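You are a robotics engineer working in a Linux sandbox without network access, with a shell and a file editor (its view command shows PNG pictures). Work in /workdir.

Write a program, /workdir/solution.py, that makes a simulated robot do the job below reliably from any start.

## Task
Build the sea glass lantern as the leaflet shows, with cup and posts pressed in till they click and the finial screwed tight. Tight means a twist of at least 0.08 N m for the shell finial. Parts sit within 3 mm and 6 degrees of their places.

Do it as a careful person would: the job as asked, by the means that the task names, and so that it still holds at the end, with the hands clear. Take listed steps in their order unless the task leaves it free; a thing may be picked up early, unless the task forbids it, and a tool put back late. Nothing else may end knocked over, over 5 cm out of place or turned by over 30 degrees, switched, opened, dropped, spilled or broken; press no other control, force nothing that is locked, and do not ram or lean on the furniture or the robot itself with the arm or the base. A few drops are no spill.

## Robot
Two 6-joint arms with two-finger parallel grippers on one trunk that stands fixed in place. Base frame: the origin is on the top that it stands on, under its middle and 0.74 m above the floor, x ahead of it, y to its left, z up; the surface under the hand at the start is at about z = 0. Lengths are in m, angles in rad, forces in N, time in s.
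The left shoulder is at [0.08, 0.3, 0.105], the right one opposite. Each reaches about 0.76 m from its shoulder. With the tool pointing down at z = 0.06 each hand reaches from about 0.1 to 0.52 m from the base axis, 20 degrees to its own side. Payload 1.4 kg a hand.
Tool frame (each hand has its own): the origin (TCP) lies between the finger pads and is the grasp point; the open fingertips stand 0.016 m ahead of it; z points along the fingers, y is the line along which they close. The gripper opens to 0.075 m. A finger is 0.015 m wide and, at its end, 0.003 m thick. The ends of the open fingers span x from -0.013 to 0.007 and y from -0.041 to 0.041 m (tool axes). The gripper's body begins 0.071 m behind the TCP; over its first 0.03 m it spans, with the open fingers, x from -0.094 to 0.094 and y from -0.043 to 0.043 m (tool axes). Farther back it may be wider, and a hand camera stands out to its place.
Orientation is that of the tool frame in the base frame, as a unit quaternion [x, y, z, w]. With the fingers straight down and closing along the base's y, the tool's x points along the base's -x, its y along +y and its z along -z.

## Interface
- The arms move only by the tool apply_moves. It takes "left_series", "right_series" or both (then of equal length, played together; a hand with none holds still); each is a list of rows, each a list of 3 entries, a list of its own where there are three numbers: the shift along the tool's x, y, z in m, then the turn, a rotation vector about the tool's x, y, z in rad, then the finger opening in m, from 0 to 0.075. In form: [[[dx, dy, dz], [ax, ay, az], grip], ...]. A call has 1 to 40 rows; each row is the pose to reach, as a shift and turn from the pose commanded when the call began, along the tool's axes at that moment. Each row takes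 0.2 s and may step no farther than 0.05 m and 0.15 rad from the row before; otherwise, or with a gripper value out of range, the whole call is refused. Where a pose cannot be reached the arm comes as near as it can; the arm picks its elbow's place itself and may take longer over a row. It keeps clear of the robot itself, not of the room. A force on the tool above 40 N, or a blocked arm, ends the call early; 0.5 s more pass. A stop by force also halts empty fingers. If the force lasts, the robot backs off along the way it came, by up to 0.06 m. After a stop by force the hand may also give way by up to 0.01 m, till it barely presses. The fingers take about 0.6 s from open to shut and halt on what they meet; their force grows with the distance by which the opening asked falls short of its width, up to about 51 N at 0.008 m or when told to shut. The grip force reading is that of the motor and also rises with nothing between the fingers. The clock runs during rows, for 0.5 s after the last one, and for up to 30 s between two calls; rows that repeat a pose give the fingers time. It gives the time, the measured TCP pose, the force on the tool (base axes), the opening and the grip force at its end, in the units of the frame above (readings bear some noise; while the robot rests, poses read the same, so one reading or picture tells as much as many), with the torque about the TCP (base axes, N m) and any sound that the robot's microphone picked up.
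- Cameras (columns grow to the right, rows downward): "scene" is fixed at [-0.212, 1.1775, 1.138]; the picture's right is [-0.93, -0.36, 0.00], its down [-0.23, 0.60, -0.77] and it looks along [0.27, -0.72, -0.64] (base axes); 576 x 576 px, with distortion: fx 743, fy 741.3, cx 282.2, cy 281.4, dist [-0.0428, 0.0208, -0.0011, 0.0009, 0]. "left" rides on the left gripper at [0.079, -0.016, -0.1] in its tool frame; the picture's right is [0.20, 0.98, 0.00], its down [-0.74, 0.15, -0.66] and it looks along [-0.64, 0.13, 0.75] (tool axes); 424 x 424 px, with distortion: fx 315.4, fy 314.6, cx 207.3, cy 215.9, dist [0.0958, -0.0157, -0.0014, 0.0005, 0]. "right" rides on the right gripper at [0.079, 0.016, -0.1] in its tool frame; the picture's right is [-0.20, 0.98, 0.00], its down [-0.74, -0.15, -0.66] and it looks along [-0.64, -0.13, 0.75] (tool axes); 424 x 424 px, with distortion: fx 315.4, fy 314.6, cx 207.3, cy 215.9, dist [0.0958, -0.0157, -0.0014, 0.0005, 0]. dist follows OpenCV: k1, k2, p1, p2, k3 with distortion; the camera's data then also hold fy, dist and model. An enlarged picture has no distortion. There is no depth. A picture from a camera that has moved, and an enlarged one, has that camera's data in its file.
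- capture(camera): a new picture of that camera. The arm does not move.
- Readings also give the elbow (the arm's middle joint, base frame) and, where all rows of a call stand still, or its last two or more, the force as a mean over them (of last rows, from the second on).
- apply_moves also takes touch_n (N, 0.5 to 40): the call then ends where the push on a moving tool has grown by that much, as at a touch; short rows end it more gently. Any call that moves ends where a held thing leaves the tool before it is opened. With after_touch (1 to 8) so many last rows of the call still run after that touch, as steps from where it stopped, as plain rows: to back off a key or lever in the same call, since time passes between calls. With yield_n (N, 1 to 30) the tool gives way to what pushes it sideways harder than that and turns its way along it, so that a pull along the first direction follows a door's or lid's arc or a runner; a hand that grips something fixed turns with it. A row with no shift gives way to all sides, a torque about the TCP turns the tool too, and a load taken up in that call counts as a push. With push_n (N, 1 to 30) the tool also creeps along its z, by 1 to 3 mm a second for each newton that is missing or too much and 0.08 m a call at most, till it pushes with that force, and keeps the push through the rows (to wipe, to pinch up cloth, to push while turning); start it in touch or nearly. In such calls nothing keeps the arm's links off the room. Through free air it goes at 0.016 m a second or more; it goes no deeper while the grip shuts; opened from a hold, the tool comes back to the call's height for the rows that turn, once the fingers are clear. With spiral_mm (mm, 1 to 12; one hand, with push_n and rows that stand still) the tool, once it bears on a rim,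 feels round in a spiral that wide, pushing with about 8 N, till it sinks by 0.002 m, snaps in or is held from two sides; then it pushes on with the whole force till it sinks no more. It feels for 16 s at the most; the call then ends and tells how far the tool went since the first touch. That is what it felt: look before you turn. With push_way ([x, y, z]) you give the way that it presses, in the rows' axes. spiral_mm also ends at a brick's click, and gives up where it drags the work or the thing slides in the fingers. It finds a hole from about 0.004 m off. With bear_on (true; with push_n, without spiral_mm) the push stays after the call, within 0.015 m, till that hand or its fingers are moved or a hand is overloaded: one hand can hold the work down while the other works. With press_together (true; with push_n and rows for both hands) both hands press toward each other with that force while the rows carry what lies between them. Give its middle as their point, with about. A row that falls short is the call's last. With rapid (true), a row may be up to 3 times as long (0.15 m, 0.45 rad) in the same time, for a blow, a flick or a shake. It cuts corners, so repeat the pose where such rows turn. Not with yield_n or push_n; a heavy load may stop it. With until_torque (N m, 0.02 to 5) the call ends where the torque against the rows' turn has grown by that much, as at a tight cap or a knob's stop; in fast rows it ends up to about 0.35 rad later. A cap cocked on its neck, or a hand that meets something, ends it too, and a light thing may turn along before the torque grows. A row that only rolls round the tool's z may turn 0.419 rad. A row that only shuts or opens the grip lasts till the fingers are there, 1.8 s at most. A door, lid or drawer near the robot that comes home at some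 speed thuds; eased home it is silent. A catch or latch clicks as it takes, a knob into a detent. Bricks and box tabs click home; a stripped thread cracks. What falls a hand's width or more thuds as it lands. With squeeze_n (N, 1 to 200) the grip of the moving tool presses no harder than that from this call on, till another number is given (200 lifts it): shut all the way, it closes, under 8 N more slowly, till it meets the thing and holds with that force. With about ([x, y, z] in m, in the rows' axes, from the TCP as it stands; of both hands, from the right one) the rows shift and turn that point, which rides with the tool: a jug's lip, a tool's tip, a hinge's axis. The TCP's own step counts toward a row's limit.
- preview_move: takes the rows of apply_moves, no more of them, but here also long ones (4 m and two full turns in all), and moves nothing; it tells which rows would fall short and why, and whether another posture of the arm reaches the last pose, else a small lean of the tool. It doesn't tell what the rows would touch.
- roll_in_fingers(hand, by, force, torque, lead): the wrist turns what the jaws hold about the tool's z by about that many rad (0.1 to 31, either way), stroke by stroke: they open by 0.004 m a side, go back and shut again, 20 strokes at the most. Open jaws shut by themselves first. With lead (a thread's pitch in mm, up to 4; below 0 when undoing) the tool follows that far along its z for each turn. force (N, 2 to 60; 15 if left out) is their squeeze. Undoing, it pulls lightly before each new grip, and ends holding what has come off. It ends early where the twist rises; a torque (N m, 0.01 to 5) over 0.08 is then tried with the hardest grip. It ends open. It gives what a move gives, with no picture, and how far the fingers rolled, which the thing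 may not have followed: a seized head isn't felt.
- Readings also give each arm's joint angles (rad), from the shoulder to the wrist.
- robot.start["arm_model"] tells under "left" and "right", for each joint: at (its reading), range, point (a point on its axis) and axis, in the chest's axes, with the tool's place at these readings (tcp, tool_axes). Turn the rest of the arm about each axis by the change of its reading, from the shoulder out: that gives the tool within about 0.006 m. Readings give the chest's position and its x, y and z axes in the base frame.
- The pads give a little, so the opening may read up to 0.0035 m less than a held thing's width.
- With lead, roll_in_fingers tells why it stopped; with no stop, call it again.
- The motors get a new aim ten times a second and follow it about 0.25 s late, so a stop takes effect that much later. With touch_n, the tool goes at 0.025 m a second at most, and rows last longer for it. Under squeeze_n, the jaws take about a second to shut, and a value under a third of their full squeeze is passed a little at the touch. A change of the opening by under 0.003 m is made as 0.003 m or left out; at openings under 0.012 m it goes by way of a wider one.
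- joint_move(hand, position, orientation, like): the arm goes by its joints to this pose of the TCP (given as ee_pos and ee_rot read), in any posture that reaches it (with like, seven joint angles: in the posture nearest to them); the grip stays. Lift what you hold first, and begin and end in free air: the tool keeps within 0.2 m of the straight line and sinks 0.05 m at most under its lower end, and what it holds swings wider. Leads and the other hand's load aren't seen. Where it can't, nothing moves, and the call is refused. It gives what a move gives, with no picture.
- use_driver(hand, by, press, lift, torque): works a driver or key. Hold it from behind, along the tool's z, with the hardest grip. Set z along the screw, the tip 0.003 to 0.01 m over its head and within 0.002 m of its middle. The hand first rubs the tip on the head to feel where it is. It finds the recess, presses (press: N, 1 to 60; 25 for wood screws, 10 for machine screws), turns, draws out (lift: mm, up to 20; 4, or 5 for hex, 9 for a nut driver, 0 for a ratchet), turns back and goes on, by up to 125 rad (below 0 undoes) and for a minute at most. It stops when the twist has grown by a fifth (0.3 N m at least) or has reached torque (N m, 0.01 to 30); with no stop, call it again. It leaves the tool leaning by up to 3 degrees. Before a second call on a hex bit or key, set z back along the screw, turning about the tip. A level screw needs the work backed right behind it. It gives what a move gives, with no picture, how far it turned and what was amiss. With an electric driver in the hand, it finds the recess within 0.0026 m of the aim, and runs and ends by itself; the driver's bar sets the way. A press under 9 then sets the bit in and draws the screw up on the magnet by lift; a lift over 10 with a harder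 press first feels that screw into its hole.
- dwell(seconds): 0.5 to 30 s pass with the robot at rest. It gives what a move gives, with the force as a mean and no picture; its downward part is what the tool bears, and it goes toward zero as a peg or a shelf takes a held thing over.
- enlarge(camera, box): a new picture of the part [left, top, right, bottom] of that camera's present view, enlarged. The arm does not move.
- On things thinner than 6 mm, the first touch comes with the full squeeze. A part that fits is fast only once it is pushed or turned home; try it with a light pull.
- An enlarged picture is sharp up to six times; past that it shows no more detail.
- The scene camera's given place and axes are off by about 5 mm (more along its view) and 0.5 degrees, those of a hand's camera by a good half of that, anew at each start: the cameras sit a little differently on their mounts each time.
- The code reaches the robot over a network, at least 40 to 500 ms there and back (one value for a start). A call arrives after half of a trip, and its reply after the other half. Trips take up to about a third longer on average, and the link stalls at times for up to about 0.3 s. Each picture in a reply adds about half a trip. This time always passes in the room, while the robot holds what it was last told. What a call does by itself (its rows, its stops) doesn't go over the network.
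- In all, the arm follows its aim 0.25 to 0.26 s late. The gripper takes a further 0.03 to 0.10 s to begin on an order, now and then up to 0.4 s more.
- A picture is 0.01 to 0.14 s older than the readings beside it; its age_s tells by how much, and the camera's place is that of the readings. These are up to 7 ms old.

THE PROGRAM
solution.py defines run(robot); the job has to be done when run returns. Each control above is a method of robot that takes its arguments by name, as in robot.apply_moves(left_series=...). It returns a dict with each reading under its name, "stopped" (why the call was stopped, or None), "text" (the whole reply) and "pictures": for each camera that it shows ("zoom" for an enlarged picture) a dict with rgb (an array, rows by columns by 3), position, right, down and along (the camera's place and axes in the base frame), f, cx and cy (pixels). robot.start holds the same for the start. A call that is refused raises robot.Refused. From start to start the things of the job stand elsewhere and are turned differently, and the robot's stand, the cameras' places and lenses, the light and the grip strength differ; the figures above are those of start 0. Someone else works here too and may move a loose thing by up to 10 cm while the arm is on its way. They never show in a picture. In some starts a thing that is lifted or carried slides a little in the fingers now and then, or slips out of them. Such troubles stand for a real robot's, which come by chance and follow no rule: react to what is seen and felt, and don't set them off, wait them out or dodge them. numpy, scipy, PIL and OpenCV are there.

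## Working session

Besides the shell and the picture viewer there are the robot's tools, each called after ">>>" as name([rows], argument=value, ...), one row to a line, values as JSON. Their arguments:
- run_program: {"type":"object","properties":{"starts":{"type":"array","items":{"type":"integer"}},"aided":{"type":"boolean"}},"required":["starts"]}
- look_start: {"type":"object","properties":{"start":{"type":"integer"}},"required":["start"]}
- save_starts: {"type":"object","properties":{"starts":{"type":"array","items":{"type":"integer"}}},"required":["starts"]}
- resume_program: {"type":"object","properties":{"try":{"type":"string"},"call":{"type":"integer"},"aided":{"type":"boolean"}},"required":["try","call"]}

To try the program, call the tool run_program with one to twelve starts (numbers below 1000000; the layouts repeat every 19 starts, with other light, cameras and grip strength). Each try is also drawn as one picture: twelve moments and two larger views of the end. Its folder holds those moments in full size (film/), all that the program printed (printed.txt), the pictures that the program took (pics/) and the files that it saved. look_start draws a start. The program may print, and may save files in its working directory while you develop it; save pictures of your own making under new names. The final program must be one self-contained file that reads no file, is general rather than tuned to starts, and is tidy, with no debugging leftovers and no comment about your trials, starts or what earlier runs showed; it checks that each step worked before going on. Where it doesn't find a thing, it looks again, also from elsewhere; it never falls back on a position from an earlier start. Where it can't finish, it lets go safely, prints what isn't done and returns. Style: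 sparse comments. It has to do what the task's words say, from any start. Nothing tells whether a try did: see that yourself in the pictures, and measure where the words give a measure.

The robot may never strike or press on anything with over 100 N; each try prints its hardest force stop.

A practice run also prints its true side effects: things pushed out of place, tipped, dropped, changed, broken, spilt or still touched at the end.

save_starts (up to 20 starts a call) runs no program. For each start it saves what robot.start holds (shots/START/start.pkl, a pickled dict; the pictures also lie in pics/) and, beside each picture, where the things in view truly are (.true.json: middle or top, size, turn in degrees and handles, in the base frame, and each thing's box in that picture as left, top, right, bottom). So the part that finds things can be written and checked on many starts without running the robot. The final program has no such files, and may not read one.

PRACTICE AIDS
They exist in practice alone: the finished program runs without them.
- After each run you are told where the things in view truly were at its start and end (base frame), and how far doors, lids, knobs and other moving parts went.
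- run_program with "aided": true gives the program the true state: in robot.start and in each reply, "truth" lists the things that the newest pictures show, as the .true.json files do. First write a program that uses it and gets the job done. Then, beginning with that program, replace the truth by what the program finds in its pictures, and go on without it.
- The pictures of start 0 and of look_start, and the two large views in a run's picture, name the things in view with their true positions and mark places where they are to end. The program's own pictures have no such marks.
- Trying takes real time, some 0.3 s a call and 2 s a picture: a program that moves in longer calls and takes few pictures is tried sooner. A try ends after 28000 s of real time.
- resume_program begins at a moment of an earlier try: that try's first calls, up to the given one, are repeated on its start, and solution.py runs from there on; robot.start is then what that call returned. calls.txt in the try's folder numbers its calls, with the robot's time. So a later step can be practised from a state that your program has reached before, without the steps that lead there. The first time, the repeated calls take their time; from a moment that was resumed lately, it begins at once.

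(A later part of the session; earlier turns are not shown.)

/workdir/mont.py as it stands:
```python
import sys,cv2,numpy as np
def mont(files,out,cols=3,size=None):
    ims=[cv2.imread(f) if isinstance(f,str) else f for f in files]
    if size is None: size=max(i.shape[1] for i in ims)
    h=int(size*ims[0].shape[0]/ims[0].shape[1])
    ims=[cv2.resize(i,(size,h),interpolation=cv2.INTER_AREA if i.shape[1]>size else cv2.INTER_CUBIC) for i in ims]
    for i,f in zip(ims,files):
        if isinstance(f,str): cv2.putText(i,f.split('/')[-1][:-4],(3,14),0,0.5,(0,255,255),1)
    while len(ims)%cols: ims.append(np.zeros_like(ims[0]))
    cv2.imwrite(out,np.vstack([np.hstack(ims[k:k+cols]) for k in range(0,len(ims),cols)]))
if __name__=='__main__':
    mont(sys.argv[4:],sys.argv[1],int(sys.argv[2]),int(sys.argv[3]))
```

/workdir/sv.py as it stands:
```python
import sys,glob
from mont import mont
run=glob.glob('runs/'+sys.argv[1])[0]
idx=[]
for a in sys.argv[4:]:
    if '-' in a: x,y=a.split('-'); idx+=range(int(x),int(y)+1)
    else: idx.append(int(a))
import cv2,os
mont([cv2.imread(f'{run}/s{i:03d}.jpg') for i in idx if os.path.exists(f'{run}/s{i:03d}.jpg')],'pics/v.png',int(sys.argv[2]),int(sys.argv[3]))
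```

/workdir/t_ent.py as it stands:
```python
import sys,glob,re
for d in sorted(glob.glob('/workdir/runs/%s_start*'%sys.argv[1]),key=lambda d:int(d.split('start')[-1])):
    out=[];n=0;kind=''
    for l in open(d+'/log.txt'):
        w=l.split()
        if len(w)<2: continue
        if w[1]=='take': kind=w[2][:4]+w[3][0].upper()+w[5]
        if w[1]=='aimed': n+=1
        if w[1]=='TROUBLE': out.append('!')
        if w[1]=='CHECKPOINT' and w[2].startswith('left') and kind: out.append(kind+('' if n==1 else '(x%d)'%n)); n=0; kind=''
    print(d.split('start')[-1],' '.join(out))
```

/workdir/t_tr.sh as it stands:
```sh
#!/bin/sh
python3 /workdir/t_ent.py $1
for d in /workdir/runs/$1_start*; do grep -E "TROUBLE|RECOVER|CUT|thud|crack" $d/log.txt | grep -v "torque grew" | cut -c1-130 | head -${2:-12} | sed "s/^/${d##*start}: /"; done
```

>>> run_program(starts=[46,56,52,55,48,6,57,58,59,60,61,62])

```text
start 46: the program ran to its end; ended at 1022 s after 550 calls; force stops 0; side effects: none; picture: runs/028_start46/film.png
truly, at the start (base frame, m): lantern base middle [0.335, -0.05, 0.017], turned -3.0 degrees; sea glass pane middle [0.451, -0.305, 0.057], turned -9.0 degrees; sea glass pane middle [0.438, -0.384, 0.057], turned -9.0 degrees; sea glass pane middle [0.445, -0.344, 0.057], turned -9.0 degrees; sea glass pane middle [0.432, -0.423, 0.057], turned -9.0 degrees; votive candle middle [0.481, 0.247, 0.025], turned 5.0 degrees; top frame middle [0.22, 0.228, 0.006], turned 104.0 degrees; lantern roof middle [0.292, -0.278, 0.03], turned -94.0 degrees; corner post middle [0.401, 0.293, 0.07], turned -98.0 degrees; corner post middle [0.394, 0.244, 0.07], turned -98.0 degrees; corner post middle [0.387, 0.194, 0.07], turned -98.0 degrees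; candle cup middle [0.473, -0.111, 0.012], turned -20.0 degrees; shell finial middle [0.113, -0.186, 0.014], turned -25.0 degrees; post block middle [0.391, 0.219, 0.014], turned -98.0 degrees; pane block middle [0.441, -0.364, 0.013], turned -99.0 degrees; thumb nut middle [0.545, 0.51, 0.008], turned 90.0 degrees
truly, at the end (base frame, m): lantern base middle [0.335, -0.05, 0.017], turned -3.0 degrees; sea glass pane middle [0.333, -0.098, 0.075], turned -3.0 degrees; sea glass pane middle [0.287, -0.048, 0.075], turned 87.0 degrees; sea glass pane middle [0.338, -0.002, 0.075], turned -3.0 degrees; sea glass pane middle [0.383, -0.052, 0.075], turned 87.0 degrees; votive candle middle [0.335, -0.05, 0.062], turned 20.0 degrees; top frame middle [0.335, -0.05, 0.132], turned -3.0 degrees; lantern roof middle [0.335, -0.05, 0.16], turned -94.0 degrees; corner post middle [0.381, -0.1, 0.074], turned 178.0 degrees; corner post middle [0.385, -0.004, 0.074], turned -93.0 degrees; corner post middle [0.285, -0.096, 0.074], turned 178.0 degrees; corner post middle [0.289, 0.0, 0.074], turned 177.0 degrees; shell finial middle [0.335, -0.05, 0.202], turned -86.0 degrees; post block middle [0.39, 0.219, 0.014], turned -98.0 degrees; pane block middle [0.441, -0.364, 0.013], turned -99.0 degrees; thumb nut middle [0.545, 0.51, 0.008], turned 90.0 degrees

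start 56: the program ran to its end; ended at 1114 s after 590 calls; force stops 0; side effects: none; picture: runs/028_start56/film.png
truly, at the start (base frame, m): lantern base middle [0.367, 0.038, 0.017], turned -98.0 degrees; sea glass pane middle [0.42, -0.155, 0.057], turned 7.0 degrees; sea glass pane middle [0.43, -0.235, 0.057], turned 7.0 degrees; sea glass pane middle [0.425, -0.195, 0.057], turned 7.0 degrees; sea glass pane middle [0.435, -0.274, 0.057], turned 7.0 degrees; votive candle middle [0.188, 0.031, 0.025], turned -30.0 degrees; top frame middle [0.237, 0.377, 0.006], turned -75.0 degrees; lantern roof middle [0.162, -0.098, 0.03], turned 40.0 degrees; corner post middle [0.417, 0.334, 0.07], turned -101.0 degrees; corner post middle [0.408, 0.285, 0.07], turned -101.0 degrees; corner post middle [0.399, 0.236, 0.07], turned -101.0 degrees; corner post middle [0.389, 0.187, 0.07], turned -101.0 degrees; candle cup middle [0.227, 0.157, 0.012], turned 137.0 degrees; shell finial middle [0.145, -0.301, 0.014], turned -157.0 degrees; pane block middle [0.428, -0.215, 0.013], turned -83.0 degrees; post block middle [0.403, 0.26, 0.014], turned -101.0 degrees
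truly, at the end (base frame, m): lantern base middle [0.321, 0.043, 0.017], turned -83.0 degrees; sea glass pane middle [0.327, -0.005, 0.075], turned 7.0 degrees; sea glass pane middle [0.369, 0.049, 0.075], turned 97.0 degrees; sea glass pane middle [0.315, 0.091, 0.075], turned 7.0 degrees; sea glass pane middle [0.273, 0.037, 0.075], turned 97.0 degrees; votive candle middle [0.322, 0.042, 0.062], turned -6.0 degrees; top frame middle [0.321, 0.043, 0.132], turned 97.0 degrees; lantern roof middle [0.321, 0.043, 0.16], turned 5.0 degrees; corner post middle [0.375, 0.001, 0.074], turned -173.0 degrees; corner post middle [0.28, -0.01, 0.074], turned -173.0 degrees; corner post middle [0.268, 0.085, 0.074], turned -173.0 degrees; shell finial middle [0.321, 0.043, 0.202], turned -76.0 degrees; post block middle [0.403, 0.26, 0.014], turned -101.0 degrees; pane block middle [0.427, -0.208, 0.013], turned -84.0 degrees; lantern leaflet middle [0.608, 0.082, 0.133], turned -90.0 degrees

start 52: the program ran to its end; ended at 1081 s after 596 calls; force stops 0; side effects: none; picture: runs/028_start52/film.png
truly, at the start (base frame, m): lantern base middle [0.347, -0.046, 0.017], turned 172.0 degrees; sea glass pane middle [0.414, -0.268, 0.057], turned 4.0 degrees; sea glass pane middle [0.42, -0.348, 0.057], turned 4.0 degrees; sea glass pane middle [0.417, -0.308, 0.057], turned 4.0 degrees; sea glass pane middle [0.423, -0.388, 0.057], turned 4.0 degrees; votive candle middle [0.158, -0.087, 0.025], turned 90.0 degrees; top frame middle [0.258, 0.209, 0.006], turned 37.0 degrees; lantern roof middle [0.268, -0.262, 0.03], turned 148.0 degrees; corner post middle [0.452, 0.269, 0.07], turned -101.0 degrees; corner post middle [0.443, 0.22,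 0.07], turned -101.0 degrees; corner post middle [0.433, 0.171, 0.07], turned -101.0 degrees; corner post middle [0.424, 0.122, 0.07], turned -101.0 degrees; candle cup middle [0.203, 0.355, 0.012], turned -117.0 degrees; shell finial middle [0.549, -0.371, 0.014], turned -45.0 degrees; pane block middle [0.418, -0.328, 0.013], turned -86.0 degrees; post block middle [0.438, 0.195, 0.014], turned -101.0 degrees
truly, at the end (base frame, m): lantern base middle [0.347, -0.046, 0.017], turned 172.0 degrees; sea glass pane middle [0.34, -0.093, 0.075], turned -8.0 degrees; sea glass pane middle [0.395, -0.051, 0.075], turned 82.0 degrees; sea glass pane middle [0.3, -0.039, 0.075], turned 83.0 degrees; top frame middle [0.347, -0.046, 0.132], turned 82.0 degrees; lantern roof middle [0.347, -0.046, 0.16], turned -99.0 degrees; corner post middle [0.388, -0.099, 0.074], turned -99.0 degrees; corner post middle [0.293, -0.087, 0.074], turned 172.0 degrees; corner post middle [0.401, -0.004, 0.074], turned -98.0 degrees; corner post middle [0.306, 0.008, 0.074], turned -98.0 degrees; shell finial middle [0.347, -0.046, 0.202], turned -128.0 degrees; pane block middle [0.418, -0.328, 0.013], turned -86.0 degrees; post block middle [0.438, 0.195, 0.014], turned -101.0 degrees; thumb nut middle [0.545, 0.51, 0.008], turned 90.0 degrees; wick bar middle [0.48, 0.58, 0.007], turned -90.0 degrees

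start 55: the program ran to its end; ended at 1116 s after 654 calls; force stops 0; side effects: none; picture: runs/028_start55/film.png
truly, at the start (base frame, m): lantern base middle [0.336, -0.113, 0.017], turned 9.0 degrees; sea glass pane middle [0.426, -0.268, 0.057], turned 8.0 degrees; sea glass pane middle [0.437, -0.348, 0.057], turned 8.0 degrees; sea glass pane middle [0.431, -0.308, 0.057], turned 8.0 degrees; sea glass pane middle [0.443, -0.387, 0.057], turned 8.0 degrees; votive candle middle [0.241, 0.043, 0.025], turned 156.0 degrees; top frame middle [0.258, 0.275, 0.006], turned 54.0 degrees; lantern roof middle [0.298, -0.363, 0.03], turned 178.0 degrees; corner post middle [0.404, 0.181, 0.07], turned -92.0 degrees; corner post middle [0.402, 0.131, 0.07], turned -92.0 degrees; corner post middle [0.4, 0.081, 0.07], turned -92.0 degrees; candle cup middle [0.155, -0.119, 0.012], turned -84.0 degrees; shell finial middle [0.158, -0.385, 0.014], turned -86.0 degrees; post block middle [0.401, 0.106, 0.014], turned -92.0 degrees; thumb nut middle [0.545, 0.51, 0.008], turned 90.0 degrees; pane block middle [0.434, -0.328, 0.013], turned -82.0 degrees
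truly, at the end (base frame, m): lantern base middle [0.321, -0.099, 0.017], turned -7.0 degrees; sea glass pane middle [0.327, -0.052, 0.075], turned -7.0 degrees; sea glass pane middle [0.274, -0.094, 0.075], turned 83.0 degrees; top frame middle [0.321, -0.099, 0.132], turned 82.0 degrees; lantern roof middle [0.321, -0.099, 0.16], turned 171.0 degrees; corner post middle [0.28, -0.046, 0.074], turned 173.0 degrees; corner post middle [0.268, -0.141, 0.074], turned 173.0 degrees; corner post middle [0.375, -0.058, 0.074], turned -97.0 degrees; corner post middle [0.363, -0.153, 0.074], turned -7.0 degrees; shell finial middle [0.321, -0.099, 0.202], turned -68.0 degrees; pane block middle [0.434, -0.328, 0.013], turned -82.0 degrees; post block middle [0.4, 0.106, 0.014], turned -92.0 degrees; thumb nut middle [0.545, 0.51, 0.008], turned 90.0 degrees; wick bar middle [0.48, 0.58, 0.007], turned -90.0 degrees

start 48: the program ran to its end; ended at 1096 s after 603 calls; force stops 0; side effects: none; picture: runs/028_start48/film.png
truly, at the start (base frame, m): lantern base middle [0.343, 0.023, 0.017], turned -111.0 degrees; sea glass pane middle [0.434, -0.21, 0.057], turned -7.0 degrees; sea glass pane middle [0.424, -0.289, 0.057], turned -7.0 degrees; sea glass pane middle [0.429, -0.249, 0.057], turned -7.0 degrees; sea glass pane middle [0.419, -0.329, 0.057], turned -7.0 degrees; votive candle middle [0.471, 0.128, 0.025], turned 10.0 degrees; top frame middle [0.239, 0.359, 0.006], turned -97.0 degrees; lantern roof middle [0.143, -0.078, 0.03], turned -60.0 degrees; corner post middle [0.392, 0.329, 0.07], turned -87.0 degrees; corner post middle [0.395, 0.279, 0.07], turned -87.0 degrees; corner post middle [0.398, 0.229, 0.07], turned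 -87.0 degrees; corner post middle [0.401, 0.179, 0.07], turned -87.0 degrees; candle cup middle [0.392, -0.116, 0.012], turned 112.0 degrees; shell finial middle [0.261, -0.224, 0.014], turned -81.0 degrees; pane block middle [0.426, -0.269, 0.013], turned -97.0 degrees; post block middle [0.396, 0.254, 0.014], turned -87.0 degrees
truly, at the end (base frame, m): lantern base middle [0.334, 0.032, 0.017], turned -81.0 degrees; sea glass pane middle [0.341, -0.016, 0.075], turned 9.0 degrees; sea glass pane middle [0.287, 0.024, 0.075], turned 99.0 degrees; sea glass pane middle [0.327, 0.08, 0.075], turned 9.0 degrees; sea glass pane middle [0.382, 0.039, 0.075], turned 99.0 degrees; votive candle middle [0.333, 0.032, 0.062], turned -38.0 degrees; top frame middle [0.334, 0.032, 0.132], turned 98.0 degrees; lantern roof middle [0.334, 0.032, 0.16], turned -83.0 degrees; corner post middle [0.279, 0.072, 0.074], turned -171.0 degrees; corner post middle [0.294, -0.023, 0.074], turned -171.0 degrees; corner post middle [0.389, -0.008, 0.074], turned -171.0 degrees; shell finial middle [0.334, 0.032, 0.202], turned -127.0 degrees; post block middle [0.396, 0.254, 0.014], turned -87.0 degrees; pane block middle [0.426, -0.269, 0.013], turned -97.0 degrees

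start 6: the program ran to its end; ended at 1080 s after 562 calls; force stops 0; side effects: none; picture: runs/028_start6/film.png
truly, at the start (base frame, m): lantern base middle [0.297, 0.06, 0.017], turned 152.0 degrees; sea glass pane middle [0.447, -0.183, 0.057], turned -22.0 degrees; sea glass pane middle [0.417, -0.259, 0.057], turned -22.0 degrees; sea glass pane middle [0.432, -0.221, 0.057], turned -22.0 degrees; sea glass pane middle [0.402, -0.295, 0.057], turned -22.0 degrees; votive candle middle [0.19, 0.216, 0.025], turned 116.0 degrees; top frame middle [0.21, 0.405, 0.006], turned 66.0 degrees; lantern roof middle [0.209, -0.153, 0.03], turned -172.0 degrees; corner post middle [0.415, 0.38, 0.07], turned -117.0 degrees; corner post middle [0.393, 0.335, 0.07], turned -117.0 degrees; corner post middle [0.37, 0.291, 0.07], turned -117.0 degrees; corner post middle [0.348, 0.246, 0.07], turned -117.0 degrees; candle cup middle [0.467, -0.041, 0.012], turned 111.0 degrees; shell finial middle [0.565, -0.286, 0.014], turned -55.0 degrees; pane block middle [0.425, -0.239, 0.013], turned -112.0 degrees; post block middle [0.381, 0.313, 0.014], turned -117.0 degrees
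truly, at the end (base frame, m): lantern base middle [0.281, 0.05, 0.017], turned 111.0 degrees; sea glass pane middle [0.236, 0.033, 0.075], turned 111.0 degrees; sea glass pane middle [0.264, 0.095, 0.075], turned 22.0 degrees; top frame middle [0.28, 0.05, 0.132], turned -69.0 degrees; lantern roof middle [0.28, 0.05, 0.16], turned -160.0 degrees; corner post middle [0.308, 0.112, 0.074], turned -158.0 degrees; corner post middle [0.253, -0.012, 0.074], turned -159.0 degrees; corner post middle [0.218, 0.078, 0.074], turned -159.0 degrees; shell finial middle [0.28, 0.05, 0.202], turned -40.0 degrees; post block middle [0.381, 0.313, 0.014], turned -117.0 degrees; pane block middle [0.424, -0.239, 0.013], turned -112.0 degrees

start 57: the program ran to its end; ended at 986 s after 564 calls; force stops 0; side effects: none; picture: runs/028_start57/film.png
truly, at the start (base frame, m): lantern base middle [0.213, 0.05, 0.017], turned 94.0 degrees; sea glass pane middle [0.327, -0.299, 0.057], turned -26.0 degrees; sea glass pane middle [0.292, -0.371, 0.057], turned -26.0 degrees; sea glass pane middle [0.31, -0.335, 0.057], turned -26.0 degrees; sea glass pane middle [0.275, -0.407, 0.057], turned -26.0 degrees; votive candle middle [0.386, 0.297, 0.025], turned 121.0 degrees; top frame middle [0.193, 0.246, 0.006], turned 1.0 degrees; lantern roof middle [0.216, -0.125, 0.03], turned -54.0 degrees; corner post middle [0.413, 0.197, 0.07], turned -90.0 degrees; corner post middle [0.413, 0.147, 0.07], turned -90.0 degrees; corner post middle [0.413, 0.097, 0.07], turned -90.0 degrees; corner post middle [0.413, 0.047, 0.07], turned -90.0 degrees; candle cup middle [0.445, -0.032, 0.012], turned 79.0 degrees; shell finial middle [0.441, -0.13, 0.014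], turned 75.0 degrees; pane block middle [0.301, -0.353, 0.013], turned -116.0 degrees; post block middle [0.413, 0.122, 0.014], turned -90.0 degrees
truly, at the end (base frame, m): lantern base middle [0.201, 0.05, 0.017], turned 114.0 degrees; sea glass pane middle [0.22, 0.006, 0.075], turned 24.0 degrees; sea glass pane middle [0.245, 0.069, 0.075], turned 113.0 degrees; sea glass pane middle [0.182, 0.094, 0.075], turned 24.0 degrees; sea glass pane middle [0.158, 0.03, 0.075], turned 114.0 degrees; votive candle middle [0.201, 0.05, 0.062], turned 55.0 degrees; top frame middle [0.201, 0.05, 0.132], turned -67.0 degrees; lantern roof middle [0.201, 0.05, 0.16], turned -68.0 degrees; corner post middle [0.176, -0.013, 0.074], turned -156.0 degrees; corner post middle [0.138, 0.075, 0.074], turned -156.0 degrees; corner post middle [0.264, 0.025, 0.074], turned -156.0 degrees; shell finial middle [0.201, 0.05, 0.202], turned -30.0 degrees; pane block middle [0.301, -0.353, 0.013], turned -116.0 degrees; post block middle [0.413, 0.122, 0.014], turned -90.0 degrees; lantern leaflet middle [0.619, -0.09, 0.133], turned -90.0 degrees

start 58: the program ran to its end; ended at 1107 s after 595 calls; force stops 0; side effects: none; picture: runs/028_start58/film.png
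truly, at the start (base frame, m): lantern base middle [0.331, -0.098, 0.017], turned -101.0 degrees; sea glass pane middle [0.449, -0.323, 0.057], turned 1.0 degrees; sea glass pane middle [0.451, -0.403, 0.057], turned 1.0 degrees; sea glass pane middle [0.45, -0.363, 0.057], turned 1.0 degrees; sea glass pane middle [0.452, -0.443, 0.057], turned 1.0 degrees; votive candle middle [0.317, 0.035, 0.025], turned -177.0 degrees; top frame middle [0.294, 0.229, 0.006], turned 45.0 degrees; lantern roof middle [0.322, -0.347, 0.03], turned 0.0 degrees; corner post middle [0.461, 0.186, 0.07], turned -100.0 degrees; corner post middle [0.453, 0.137, 0.07], turned -100.0 degrees; corner post middle [0.444, 0.088, 0.07], turned -100.0 degrees; corner post middle [0.435, 0.039, 0.07], turned -100.0 degrees; candle cup middle [0.152, 0.011, 0.012], turned 44.0 degrees; shell finial middle [0.315, -0.475, 0.014], turned 107.0 degrees; post block middle [0.448, 0.112, 0.014], turned -100.0 degrees; pane block middle [0.451, -0.383, 0.013], turned -89.0 degrees
truly, at the end (base frame, m): lantern base middle [0.288, -0.066, 0.017], turned -105.0 degrees; sea glass pane middle [0.275, -0.111, 0.075], turned -15.0 degrees; sea glass pane middle [0.335, -0.078, 0.075], turned 75.0 degrees; sea glass pane middle [0.301, -0.019, 0.075], turned -15.0 degrees; sea glass pane middle [0.242, -0.053, 0.075], turned 75.0 degrees; votive candle middle [0.288, -0.065, 0.062], turned 169.0 degrees; top frame middle [0.288, -0.066, 0.132], turned -16.0 degrees; lantern roof middle [0.288, -0.066, 0.16], turned 73.0 degrees; corner post middle [0.322, -0.125, 0.074], turned -105.0 degrees; corner post middle [0.255, -0.007, 0.074], turned -105.0 degrees; corner post middle [0.23, -0.099,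 0.074], turned 165.0 degrees; corner post middle [0.347, -0.032, 0.074], turned -105.0 degrees; shell finial middle [0.288, -0.066, 0.202], turned 107.0 degrees; pane block middle [0.451, -0.383, 0.013], turned -89.0 degrees; post block middle [0.448, 0.113, 0.014], turned -100.0 degrees; lantern leaflet middle [0.619, -0.09, 0.133], turned -90.0 degrees

start 59: the program ran to its end; ended at 566 s after 371 calls; force stops 0; side effects: none; picture: runs/028_start59/film.png
truly, at the start (base frame, m): lantern base middle [0.203, -0.104, 0.017], turned 6.0 degrees; sea glass pane middle [0.421, -0.287, 0.057], turned 13.0 degrees; sea glass pane middle [0.439, -0.365, 0.057], turned 13.0 degrees; sea glass pane middle [0.43, -0.326, 0.057], turned 13.0 degrees; sea glass pane middle [0.448, -0.404, 0.057], turned 13.0 degrees; votive candle middle [0.24, 0.032, 0.025], turned -134.0 degrees; top frame middle [0.201, 0.213, 0.006], turned 83.0 degrees; lantern roof middle [0.183, -0.277, 0.03], turned -173.0 degrees; corner post middle [0.377, 0.188, 0.07], turned -100.0 degrees; corner post middle [0.369, 0.139, 0.07], turned -100.0 degrees; corner post middle [0.36, 0.09, 0.07], turned -100.0 degrees; corner post middle [0.352, 0.04, 0.07], turned -100.0 degrees; candle cup middle [0.408, -0.159, 0.012], turned 162.0 degrees; shell finial middle [0.317, -0.3, 0.014], turned -106.0 degrees; pane block middle [0.435, -0.345, 0.013], turned -77.0 degrees; post block middle [0.364, 0.114, 0.014], turned -100.0 degrees
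truly, at the end (base frame, m): lantern base middle [0.203, -0.104, 0.017], turned 6.0 degrees; sea glass pane middle [0.208, -0.151, 0.075], turned 6.0 degrees; sea glass pane middle [0.199, -0.056, 0.075], turned 6.0 degrees; sea glass pane middle [0.251, -0.098, 0.075], turned 96.0 degrees; votive candle middle [0.204, -0.103, 0.062], turned 143.0 degrees; top frame middle [0.203, -0.104, 0.132], turned 5.0 degrees; lantern roof middle [0.183, -0.277, 0.03], turned -173.0 degrees; corner post middle [0.256, -0.147, 0.074], turned -174.0 degrees; corner post middle [0.16, -0.156, 0.074], turned -174.0 degrees; corner post middle [0.247, -0.051, 0.074], turned -175.0 degrees; corner post middle [0.151, -0.061, 0.074], turned -174.0 degrees; candle cup middle [0.203, -0.104, 0.038], turned 169.0 degrees; shell finial middle [0.317, -0.3, 0.014], turned -106.0 degrees; pane block middle [0.434, -0.345, 0.013], turned -77.0 degrees; post block middle [0.364, 0.114, 0.014], turned -100.0 degrees; thumb nut middle [0.545, 0.51, 0.008], turned 90.0 degrees
Stopped, as no arm can take the roof to its place. Not done: roof, finial, tightening the finial.

start 60: the program ran to its end; ended at 1114 s after 568 calls; force stops 0; side effects: none; picture: runs/028_start60/film.png
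truly, at the start (base frame, m): lantern base middle [0.184, -0.022, 0.017], turned -82.0 degrees; sea glass pane middle [0.425, -0.232, 0.057], turned -9.0 degrees; sea glass pane middle [0.412, -0.311, 0.057], turned -9.0 degrees; sea glass pane middle [0.419, -0.271, 0.057], turned -9.0 degrees; sea glass pane middle [0.406, -0.35, 0.057], turned -9.0 degrees; votive candle middle [0.16, 0.22, 0.025], turned 99.0 degrees; top frame middle [0.219, 0.346, 0.006], turned 151.0 degrees; lantern roof middle [0.402, -0.033, 0.03], turned 85.0 degrees; corner post middle [0.456, 0.254, 0.07], turned -109.0 degrees; corner post middle [0.44, 0.206, 0.07], turned -109.0 degrees; corner post middle [0.424, 0.159, 0.07], turned -109.0 degrees; corner post middle [0.408, 0.111, 0.07], turned -109.0 degrees; candle cup middle [0.292, 0.125, 0.012], turned -119.0 degrees; shell finial middle [0.292, -0.211, 0.014], turned -61.0 degrees; pane block middle [0.416, -0.291, 0.013], turned -99.0 degrees; post block middle [0.432, 0.182, 0.014], turned -109.0 degrees
truly, at the end (base frame, m): lantern base middle [0.197, -0.01, 0.017], turned -70.0 degrees; top frame middle [0.197, -0.01, 0.132], turned 19.0 degrees; lantern roof middle [0.197, -0.01, 0.16], turned 108.0 degrees; corner post middle [0.225, 0.052, 0.074], turned -160.0 degrees; corner post middle [0.135, 0.019, 0.074], turned -160.0 degrees; corner post middle [0.168, -0.071, 0.074], turned -159.0 degrees; shell finial middle [0.197, -0.01, 0.202], turned -46.0 degrees; pane block middle [0.416, -0.291, 0.013], turned -99.0 degrees; post block middle [0.432, 0.183, 0.014], turned -109.0 degrees

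start 61: the program ran to its end; ended at 1331 s after 637 calls; force stops 0; side effects: none; picture: runs/028_start61/film.png
truly, at the start (base frame, m): lantern base middle [0.259, -0.081, 0.017], turned -131.0 degrees; sea glass pane middle [0.442, -0.192, 0.057], turned -1.0 degrees; sea glass pane middle [0.44, -0.272, 0.057], turned -1.0 degrees; sea glass pane middle [0.441, -0.232, 0.057], turned -1.0 degrees; sea glass pane middle [0.439, -0.312, 0.057], turned -1.0 degrees; votive candle middle [0.241, 0.094, 0.025], turned -68.0 degrees; top frame middle [0.218, 0.315, 0.006], turned -3.0 degrees; lantern roof middle [0.282, -0.287, 0.03], turned -2.0 degrees; corner post middle [0.407, 0.208, 0.07], turned -83.0 degrees; corner post middle [0.412, 0.158, 0.07], turned -83.0 degrees; corner post middle [0.418, 0.109, 0.07], turned -83.0 degrees; corner post middle [0.424, 0.059, 0.07], turned -83.0 degrees; candle cup middle [0.442, -0.044, 0.012], turned 89.0 degrees; shell finial middle [0.475, -0.465, 0.014], turned -96.0 degrees; pane block middle [0.44, -0.252, 0.013], turned -91.0 degrees; post block middle [0.415, 0.134, 0.014], turned -83.0 degrees
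truly, at the end (base frame, m): lantern base middle [0.242, -0.071, 0.017], turned -164.0 degrees; sea glass pane middle [0.196, -0.084, 0.075], turned 106.0 degrees; sea glass pane middle [0.255, -0.118, 0.075], turned 16.0 degrees; sea glass pane middle [0.288, -0.058, 0.075], turned 106.0 degrees; sea glass pane middle [0.228, -0.025, 0.075], turned 16.0 degrees; votive candle middle [0.241, -0.071, 0.062], turned -93.0 degrees; top frame middle [0.242, -0.071, 0.132], turned -165.0 degrees; lantern roof middle [0.242, -0.071, 0.16], turned 14.0 degrees; corner post middle [0.183, -0.038, 0.074], turned -164.0 degrees; corner post middle [0.209, -0.131, 0.074], turned -164.0 degrees; corner post middle [0.301, -0.104, 0.074], turned -163.0 degrees; shell finial middle [0.242, -0.071, 0.202], turned -57.0 degrees; pane block middle [0.44, -0.252, 0.013], turned -91.0 degrees; post block middle [0.415, 0.134, 0.014], turned -83.0 degrees; thumb nut middle [0.545, 0.51, 0.008], turned 90.0 degrees; lantern leaflet middle [0.613, -0.094, 0.133], turned -89.0 degrees

start 62: the program ran to its end; ended at 1329 s after 782 calls; force stops 0; side effects: none; picture: runs/028_start62/film.png
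truly, at the start (base frame, m): lantern base middle [0.248, -0.122, 0.017], turned 23.0 degrees; sea glass pane middle [0.391, -0.284, 0.057], turned -9.0 degrees; sea glass pane middle [0.378, -0.362, 0.057], turned -9.0 degrees; sea glass pane middle [0.385, -0.323, 0.057], turned -9.0 degrees; sea glass pane middle [0.372, -0.402, 0.057], turned -9.0 degrees; votive candle middle [0.351, 0.052, 0.025], turned 4.0 degrees; top frame middle [0.185, 0.19, 0.006], turned -77.0 degrees; lantern roof middle [0.211, -0.364, 0.03], turned 100.0 degrees; corner post middle [0.34, 0.293, 0.07], turned -97.0 degrees; corner post middle [0.334, 0.244, 0.07], turned -97.0 degrees; candle cup middle [0.442, -0.099, 0.012], turned 3.0 degrees; shell finial middle [0.222, -0.502, 0.014], turned -14.0 degrees; pane block middle [0.381, -0.343, 0.013], turned -99.0 degrees; post block middle [0.332, 0.219, 0.014], turned -97.0 degrees; lantern leaflet middle [0.603, -0.112, 0.133], turned -88.0 degrees; thumb nut middle [0.545, 0.51, 0.008], turned 90.0 degrees
truly, at the end (base frame, m): lantern base middle [0.243, -0.054, 0.017], turned 17.0 degrees; sea glass pane middle [0.289, -0.039, 0.075], turned 107.0 degrees; sea glass pane middle [0.258, -0.099, 0.075], turned 17.0 degrees; sea glass pane middle [0.198, -0.068, 0.075], turned 107.0 degrees; votive candle middle [0.243, -0.053, 0.062], turned -20.0 degrees; top frame middle [0.244, -0.054, 0.132], turned -73.0 degrees; lantern roof middle [0.115, 0.045, 0.03], turned -132.0 degrees; corner post middle [0.303, -0.085, 0.074], turned -163.0 degrees; corner post middle [0.212, -0.114, 0.074], turned -164.0 degrees; corner post middle [0.275, 0.006, 0.074], turned -162.0 degrees; candle cup middle [0.243, -0.054, 0.038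], turned -77.0 degrees; post block middle [0.331, 0.219, 0.014], turned -96.0 degrees; pane block middle [0.381, -0.343, 0.013], turned -99.0 degrees; lantern leaflet middle [0.603, -0.112, 0.133], turned -88.0 degrees
Stopped, as not found: base. Not done: finial, tightening the finial.
```

```bash
cd /workdir && ./t_tr.sh 028 14
```

```text
6 cupR10 candL10 postL15 postL15 postL15 postL20 paneR31 paneR46 paneR26 paneR36 framL20 roofL30 finiR25
46 cupR10 candL15 postL15 postL20 postL20 postL55 paneR31 paneR41 paneR31 paneR40 framL25 roofR35 finiR35
48 cupR10 candL10 postL10 postL15 postL15 postL25 paneR36 paneR46 paneR36 paneR51(x2) framL20 roofR35 finiR15
52 cupL10 candR10 postL15 postL20 postL20 postL55(x2) paneR31 paneR41 paneR31 paneR36(x2) framL25 roofR35 finiR18(x2)
55 cupR0 candR5 postL20 postL25 postL25 postR30(x2) paneR31 paneR41 paneR36 paneR41 framL30 roofR30 ! finiR25
56 cupL0 candL5 postL10 postL15 postL15 postL20 paneR31 paneR46 ! paneR31 paneR46 framL20 roofR35(x2) finiR30
57 cupR10 candL5 postL15 postL15 postL20 postL20 paneR31 paneR36 paneR31 paneR41 framL20 roofR35 finiR30
58 cupR0(x2) candR5 postL20 postL20 postL15 postL30 paneR41 paneR46 paneR21 paneR26 framL25 roofR25 ! finiR21
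59 cupR0 candR0 postL15 postL15 postL20 postL25 paneR36 paneR41 paneR36 paneR36 framL20 ! ! ! ! ! ! !
60 cupL0 candL5 postL15(x2) postL15 postL15 postL15 paneR31 paneR31 paneR31 paneR36 framL20 roofL25 finiR18
61 cupR10 ! candL25 postL15 postL15 postL20 postL25 paneR36 paneR46 paneR26 paneR31 framL20 roofR25 ! finiR20
62 cupR0 candL10 postL10 postL10 postL15 postL20 paneR26 paneR31 paneR36(x2) paneR46 framL20 roofR30(x2) ! !
55:  963    call 322 right CUT stopped in row 5 (right hand): the held thing left the tool; the commanded pose is now the measured one
55:  963 TROUBLE the finial was not where it should be
55:  963 RECOVER finial right [ 0.16 -0.4   0.04]
56:  608 TROUBLE the pane was not where it should be
56:  608 RECOVER pane pane block [ 0.44 -0.27  0.01]
58:  894    call 318 right CUT stopped in row 6 (right hand): the held thing left the tool; the commanded pose is now the measured one
58:  894 TROUBLE the finial was not where it should be
58:  894 RECOVER finial right [ 0.29 -0.34  0.07]
59:  766 TROUBLE no arm can take the roof to its place
59:  766 TROUBLE no arm can take the roof to its place
59:  767 TROUBLE no arm can take the roof to its place
59:  767 TROUBLE no arm can take the roof to its place
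59:  768 TROUBLE no arm can take the roof to its place
59:  768 TROUBLE no arm can take the roof to its place
59:  768 TROUBLE no arm can take the roof to its place
6:    1    call 1 left CUT out of reach left hand out of reach, approached as far as the arm can: row 2 (row 2: joint 4 at its end (1
61:  246    call 60 left CUT stopped in row 6 (left hand): the held thing left the tool; the commanded pose is now the measured one st
61:  246 TROUBLE the candle was not where it should be
61:  246 RECOVER candle left [ 0.25 -0.04  0.08]
61: 1046    call 335 right CUT stopped in row 5 (right hand): the held thing left the tool; the commanded pose is now the measured one
61: 1046 TROUBLE the finial was not where it should be
61: 1046 RECOVER finial right [ 0.48 -0.44  0.12]
62: 1158 TROUBLE the base was not where it should be
62: 1158 RECOVER base None [ 0.24 -0.05 -0.  ]
62: 1681 TROUBLE not found: base
```

```bash
cd /workdir && grep -n "take roof" -A70 runs/028_start62/log.txt | cut -c1-170 | head -130
```

```text
522: 985 take roof right tilt 30 [-0.1  -0.51  2.52  0.99 -0.51 -1.26] 
523- 988    see 186 right roof 0.96 n306 s7 OK
524- 990    see 187 right roof 0.96 n280 s4 OK
525- 993    miss [ 0.06 -0.07  0.36 -3.6   7.29 -1.74] gap 33.6 49.8
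526- 996    hover [ 1.02 -0.06  1.6   1.21 -0.32 -0.65] tilt 29
527-1004    see 188 right base 0.85 n67 s5 OK
528-1004    see 188 right roof 0.93 n285 s1 OK
529-1004    sight right [True, True] [ -3.01  -2.59  24.08 -24.9   14.14   0.07] +-0.47
530-1008    see 189 right base 0.93 n58 s7 OK
531-1008    see 189 right roof 0.92 n285 s0 OK
532-1008    sight right [True, True] [-2.19 -0.66 11.33  5.01  2.91  0.57] +-0.26
533-1010    aimed [ 0.09  0.17  9.63 -1.54 -0.47 -0.04]
534-1012    down to 6.0 [ 0.95  0.88  9.5   7.78 -5.55  0.01] [0.7, 2.8, 3.8]
535-1015    down to 3.0 [  1.62   0.9    9.1   14.46 -12.98   1.95] [-0.3, 1.3, 6.5]
536-1028    see 190 right base 0.91 n58 s6 OK
537-1028    see 190 right roof 0.91 n285 s0 OK
538-1028    sight right [True, True] [-2.07 -0.58 11.47  0.07  3.6   1.55] +-0.32
539-1030    see 191 scene base 0.59 n517 s2 NO
540-1030    again base 0.43 n472 s3 False
541-1030    see 191 scene roof 0.75 n245 s93 NO
542-1031    again roof 0.78 n246 s1 False
543-1031    sight scene [False, False] [-2.07 -0.58 11.47  0.07  3.6   1.55] +-0.32
544-1032    see 192 left base 0.97 n265 s2 OK
545-1033    see 192 left roof 0.82 n217 s96 NO
546-1033    again roof 0.87 n221 s1 True
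547-1033    sight left [True, True] [ 1.12 -0.04  9.28  5.01  5.59  6.55] +-0.53
548-1039    aimed [-0.04 -0.18  9.57 -4.7   0.15  6.23]
549-1042    down to 6.0 [ 0.33  0.32  4.93  0.85 -3.14  0.02] [2.2, 1.9, -0.5]
550-1045    down to 3.0 [ 0.14 -0.17  2.22  3.52  3.24 -1.99] [0.7, 1.9, 0.3]
551-1048    down to 0.0 [ 0.81  0.13  0.41  2.55  0.33 -2.25] [1.4, 0.9, 1.1]
552-1051    seated [ 0.53  0.33  0.08  5.01 -1.25 -3.37] [2.3, 2.1, 2.3]
553-1054    see 193 right base 0.98 n428 s4 OK
554-1054    see 193 right roof 0.97 n316 s0 OK
555-1056    see 194 scene base 0.71 n932 s15 OK
556-1056    see 194 scene roof 0.83 n363 s1 OK
557-1056    verify [-0.42 -0.28  0.28 -5.81 -7.07 -4.73]
558-1056 CHECKPOINT left1 call 550
559-1057 relay finial [ 0.22 -0.5   0.  ] [0. 0. 1.]
560-1057 take finial right tilt 47 [-1.01 -0.5   2.8   0.1   0.36  0.74] 
561-1061    see 195 right finial 0.99 n116 s10 OK
562-1064    see 196 right finial 1.00 n140 s2 OK
563-1068    miss [-0.52 -0.83  0.19  4.31 -2.45  1.34] gap 25.8 23.9
564-1077    see 197 right finial 0.95 n108 s1 OK
565-1084    see 198 right finial 0.99 n115 s5 OK
566-1084 take finial right tilt 45 [-0.65 -0.42  2.72  0.17 -0.45 -0.48] 
567-1088    see 199 right finial 0.86 n153 s3 OK
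568-1090    see 200 right finial 0.78 n175 s4 OK
569-1093    miss [-0.45 -0.39  0.03  3.67 -2.95 -0.17] gap 26.1 21.5
570-1096    hover [ 0.96 -0.35  1.86  0.86 -0.1  -0.1 ] tilt 45
571-1107    see 201 right base 0.99 n351 s17 OK
572-1107    see 201 right finial 0.92 n87 s2 OK
573-1107    sight right [True, True] [ -0.04  -1.85  22.06 -40.76  -9.73  -4.69] +-0.58
574-1108    see 202 scene base 0.94 n576 s2 OK
575-1108    see 202 scene finial 0.95 n98 s6 OK
576-1108    sight scene [True, True] [  0.25  -2.38  22.36 -31.72  -6.01  -4.78] +-0.25
577-1110    see 203 left base 0.40 n215 s18 NO
578-1110    again base 0.83 n235 s10 True
579-1110    see 203 left finial 0.48 n120 s74 NO
580-1110    again finial 0.93 n134 s8 True
581-1110    sight left [True, True] [ -0.59  -0.23  23.94 -28.65  -4.33  -9.13] +-0.91
582-1114    see 204 right base 0.92 n229 s36 OK
583-1114    see 204 right finial 0.64 n151 s33 NO
584-1114    again finial 0.88 n136 s7 True
585-1114    sight right [True, True] [  0.82  -0.38  10.27 -19.8   -5.98  -9.14] +-0.50
586-1116    see 205 scene base 0.44 n550 s169 NO
587-1116    again base 0.94 n545 s1 True
588-1116    see 205 scene finial 0.68 n100 s65 NO
589-1116    again finial 0.94 n109 s6 True
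590-1116    sight scene [True, True] [ 1.55 -1.54 10.46  1.81  0.85 -6.21] +-2.19
591-1117    see 206 left base 0.42 n226 s4 NO
592-1117    again base 0.85 n234 s8 True
```

View /workdir/runs/028_start62/film.png

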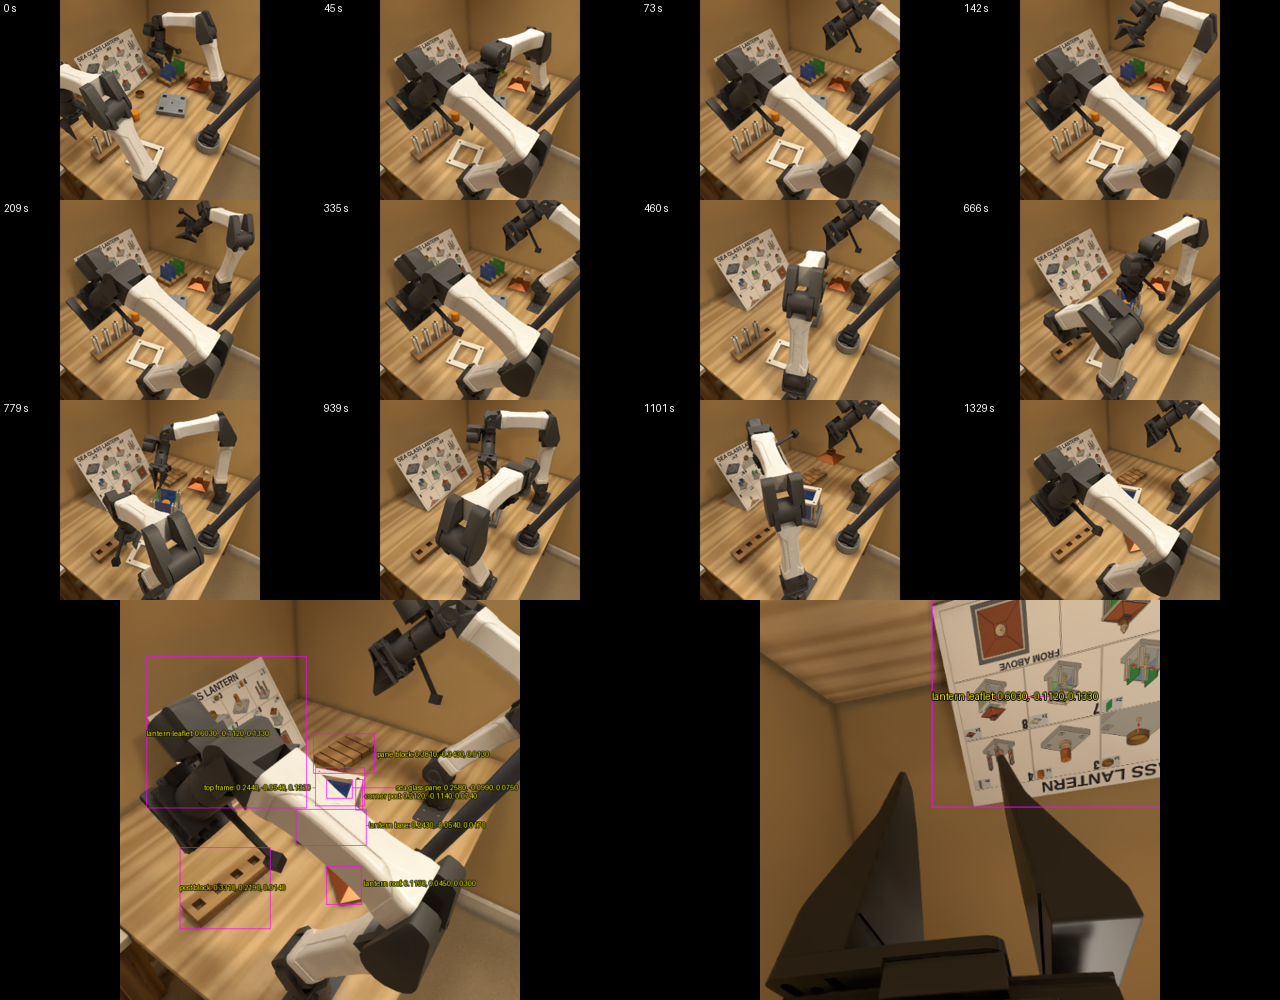

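```bash
cd /workdir && sed -n 592,680p runs/028_start62/log.txt | cut -c1-170; python3 sv.py 028_start62 4 400 201-216
```

```text
1117    again base 0.85 n234 s8 True
1117    see 206 left finial 0.56 n144 s24 NO
1117    again finial 0.91 n120 s6 True
1117    sight left [True, True] [ 0.59 -0.17 11.81  0.58 -0.77 -7.  ] +-0.76
1123    aimed [-0.15 -0.52 10.02  4.69  0.86  8.67]
1130    see 207 right base 0.85 n210 s15 OK
1130    see 207 right finial 0.89 n141 s2 OK
1130    sight right [True, True] [ -0.23   0.18   5.79 -17.01  -8.87  -5.1 ] +-0.47
1132    see 208 scene base 0.72 n545 s150 NO
1132    again base 0.81 n550 s7 True
1132    see 208 scene finial 0.89 n99 s26 OK
1132    sight scene [True, True] [  1.04  -1.14   5.49 -17.39 -10.6   -0.03] +-0.20
1134    see 209 left base 0.35 n223 s3 NO
1134    again base 0.64 n209 s2 False
1134    see 209 left finial 0.53 n127 s17 NO
1134    again finial 0.92 n133 s4 True
1134    sight left [False, True] [  2.93  -1.31   7.77  -7.77 -27.1   -3.78] +-0.69
1144    see 210 right base 0.23 n355 s78 NO
1144    again base 0.43 n355 s21 False
1144    see 210 right finial 0.75 n104 s36 OK
1144    sight right [False, True] [  2.54  -5.91  16.58  -4.84  -0.39 -27.85] +-0.94
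1145    see 211 scene base 0.29 n567 s7 NO
1146    again base 0.44 n597 s6 False
1146    see 211 scene finial 0.88 n94 s22 OK
1146    sight scene [False, True] [  0.95  -5.17  13.47 -14.36   8.09 -24.54] +-0.65
1147    see 212 left base 0.44 n233 s5 NO
1147    again base 0.59 n215 s19 False
1147    see 212 left finial 0.61 n126 s37 NO
1147    again finial 0.88 n124 s3 True
1147    sight left [False, True] [  3.21  -6.71  15.59  -1.38  16.69 -26.04] +-0.78
1156    see 213 right base 0.44 n306 s137 NO
1156    again base 0.58 n283 s7 False
1156    see 213 right finial 0.58 n71 s19 NO
1156    again finial 0.58 n71 s19 False
1156    sight right [False, False] [  3.21  -6.71  15.59  -1.38  16.69 -26.04] +-0.79
1158    see 214 left base 0.48 n368 s17 NO
1158    again base 0.63 n302 s5 False
1158    see 214 left finial 0.87 n124 s17 OK
1158    sight left [False, True] [  2.46  -4.62  15.79  10.14  20.87 -28.07] +-0.56
1158 TROUBLE the base was not where it should be
1158 CHECKPOINT trouble597 call 597
1158 RECOVER base None [ 0.24 -0.05 -0.  ]
1160    edge 215 scene -0.5810000000000002
1162    candidate 216 scene base 0.444 0.022 0.21 n 1065 s 4 colour 0.01 shown 0.95 False
1164    candidate 217 scene base 0.061 -0.161 0.21 n 797 s 3 colour 0.00 shown 0.76 False
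1176 explore left [ 0.26 -0.06  0.02] ['base'] []
1177    edge 218 left -0.5900000000000001
1179    candidate 219 left base 0.265 -0.046 0.35 n 900 s 8 colour 0.48 shown 0.96 False
1182    candidate 220 left base 0.302 -0.137 0.38 n 875 s 14 colour 0.36 shown 0.85 False
1184    candidate 221 left base 0.247 -0.057 0.61 n 902 s 14 colour 0.59 shown 0.99 False
1188 explore left [0.18 0.02 0.02] ['base'] []
1189    edge 222 left -0.5840000000000001
1190    candidate 223 left base 0.284 -0.175 0.26 n 844 s 19 colour 0.60 shown 0.94 False
1193    candidate 224 left base 0.211 -0.337 0.32 n 487 s 1 colour 0.60 shown 0.75 False
1196    candidate 225 left base 0.246 -0.057 0.74 n 854 s 11 colour 0.52 shown 0.95 False
1200 explore left [0.38 0.02 0.02] ['base'] []
1200    edge 226 left None
1202    candidate 227 left base 0.235 -0.051 0.65 n 467 s 7 colour 0.52 shown 0.71 False
1204    candidate 228 left base 0.214 -0.079 0.34 n 487 s 10 colour 0.17 shown 0.62 False
1206    candidate 229 left base 0.245 -0.057 0.65 n 502 s 6 colour 0.20 shown 0.71 False
1220 explore right [0.18 0.18 0.02] ['base'] []
1220    see 230 right post block 0.81 n114 s2 OK
1220    edge 230 right None
1231 explore left [ 0.18 -0.18  0.02] ['base'] []
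1232    edge 231 left -0.5870000000000002
1234    candidate 232 left base 0.253 -0.104 0.50 n 637 s 5 colour 0.62 shown 0.86 False
1236    candidate 233 left base 0.279 -0.062 0.37 n 552 s 7 colour 0.29 shown 0.79 False
1239 explore left [ 0.38 -0.1   0.02] ['base'] []
1240    edge 234 left None
1242    candidate 235 left base 0.219 -0.049 0.28 n 418 s 17 colour 0.00 shown 0.62 False
1244    candidate 236 left base 0.252 -0.053 0.25 n 474 s 15 colour 0.48 shown 0.85 False
1247 explore left [0.5  0.22 0.02] ['base'] []
1249    edge 237 left None
1259 explore right [0.1  0.14 0.02] ['base'] []
1260    edge 238 right None
1261    candidate 239 right base 0.324 -0.019 0.16 n 108 s 3 colour 0.00 shown 0.33 False
1263    candidate 240 right base 0.219 -0.048 0.37 n 276 s 10 colour 0.00 shown 0.26 False
1274 explore left [ 0.1  -0.46  0.02] ['base'] []
1275    edge 241 left -0.47300000000000003
1277    candidate 242 left base 0.031 -0.214 0.39 n 324 s 20 colour 0.38 shown 0.33 False
1281 explore left [0.3  0.1  0.02] ['base'] []
1282    see 243 left post block 0.95 n112 s0 OK
1282    edge 243 left None
1284    candidate 244 left base 0.280 -0.148 0.45 n 726 s 14 colour 0.21 shown 0.69 False
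1286    candidate 245 left base 0.241 -0.047 0.90 n 454 s 10 colour 0.27 shown 0.36 False
1289 explore left [ 0.1  -0.14  0.02] ['base'] []
1290    edge 246 left None
1303 explore right [0.18 0.37 0.02] ['base'] []
1303    edge 247 right None
```

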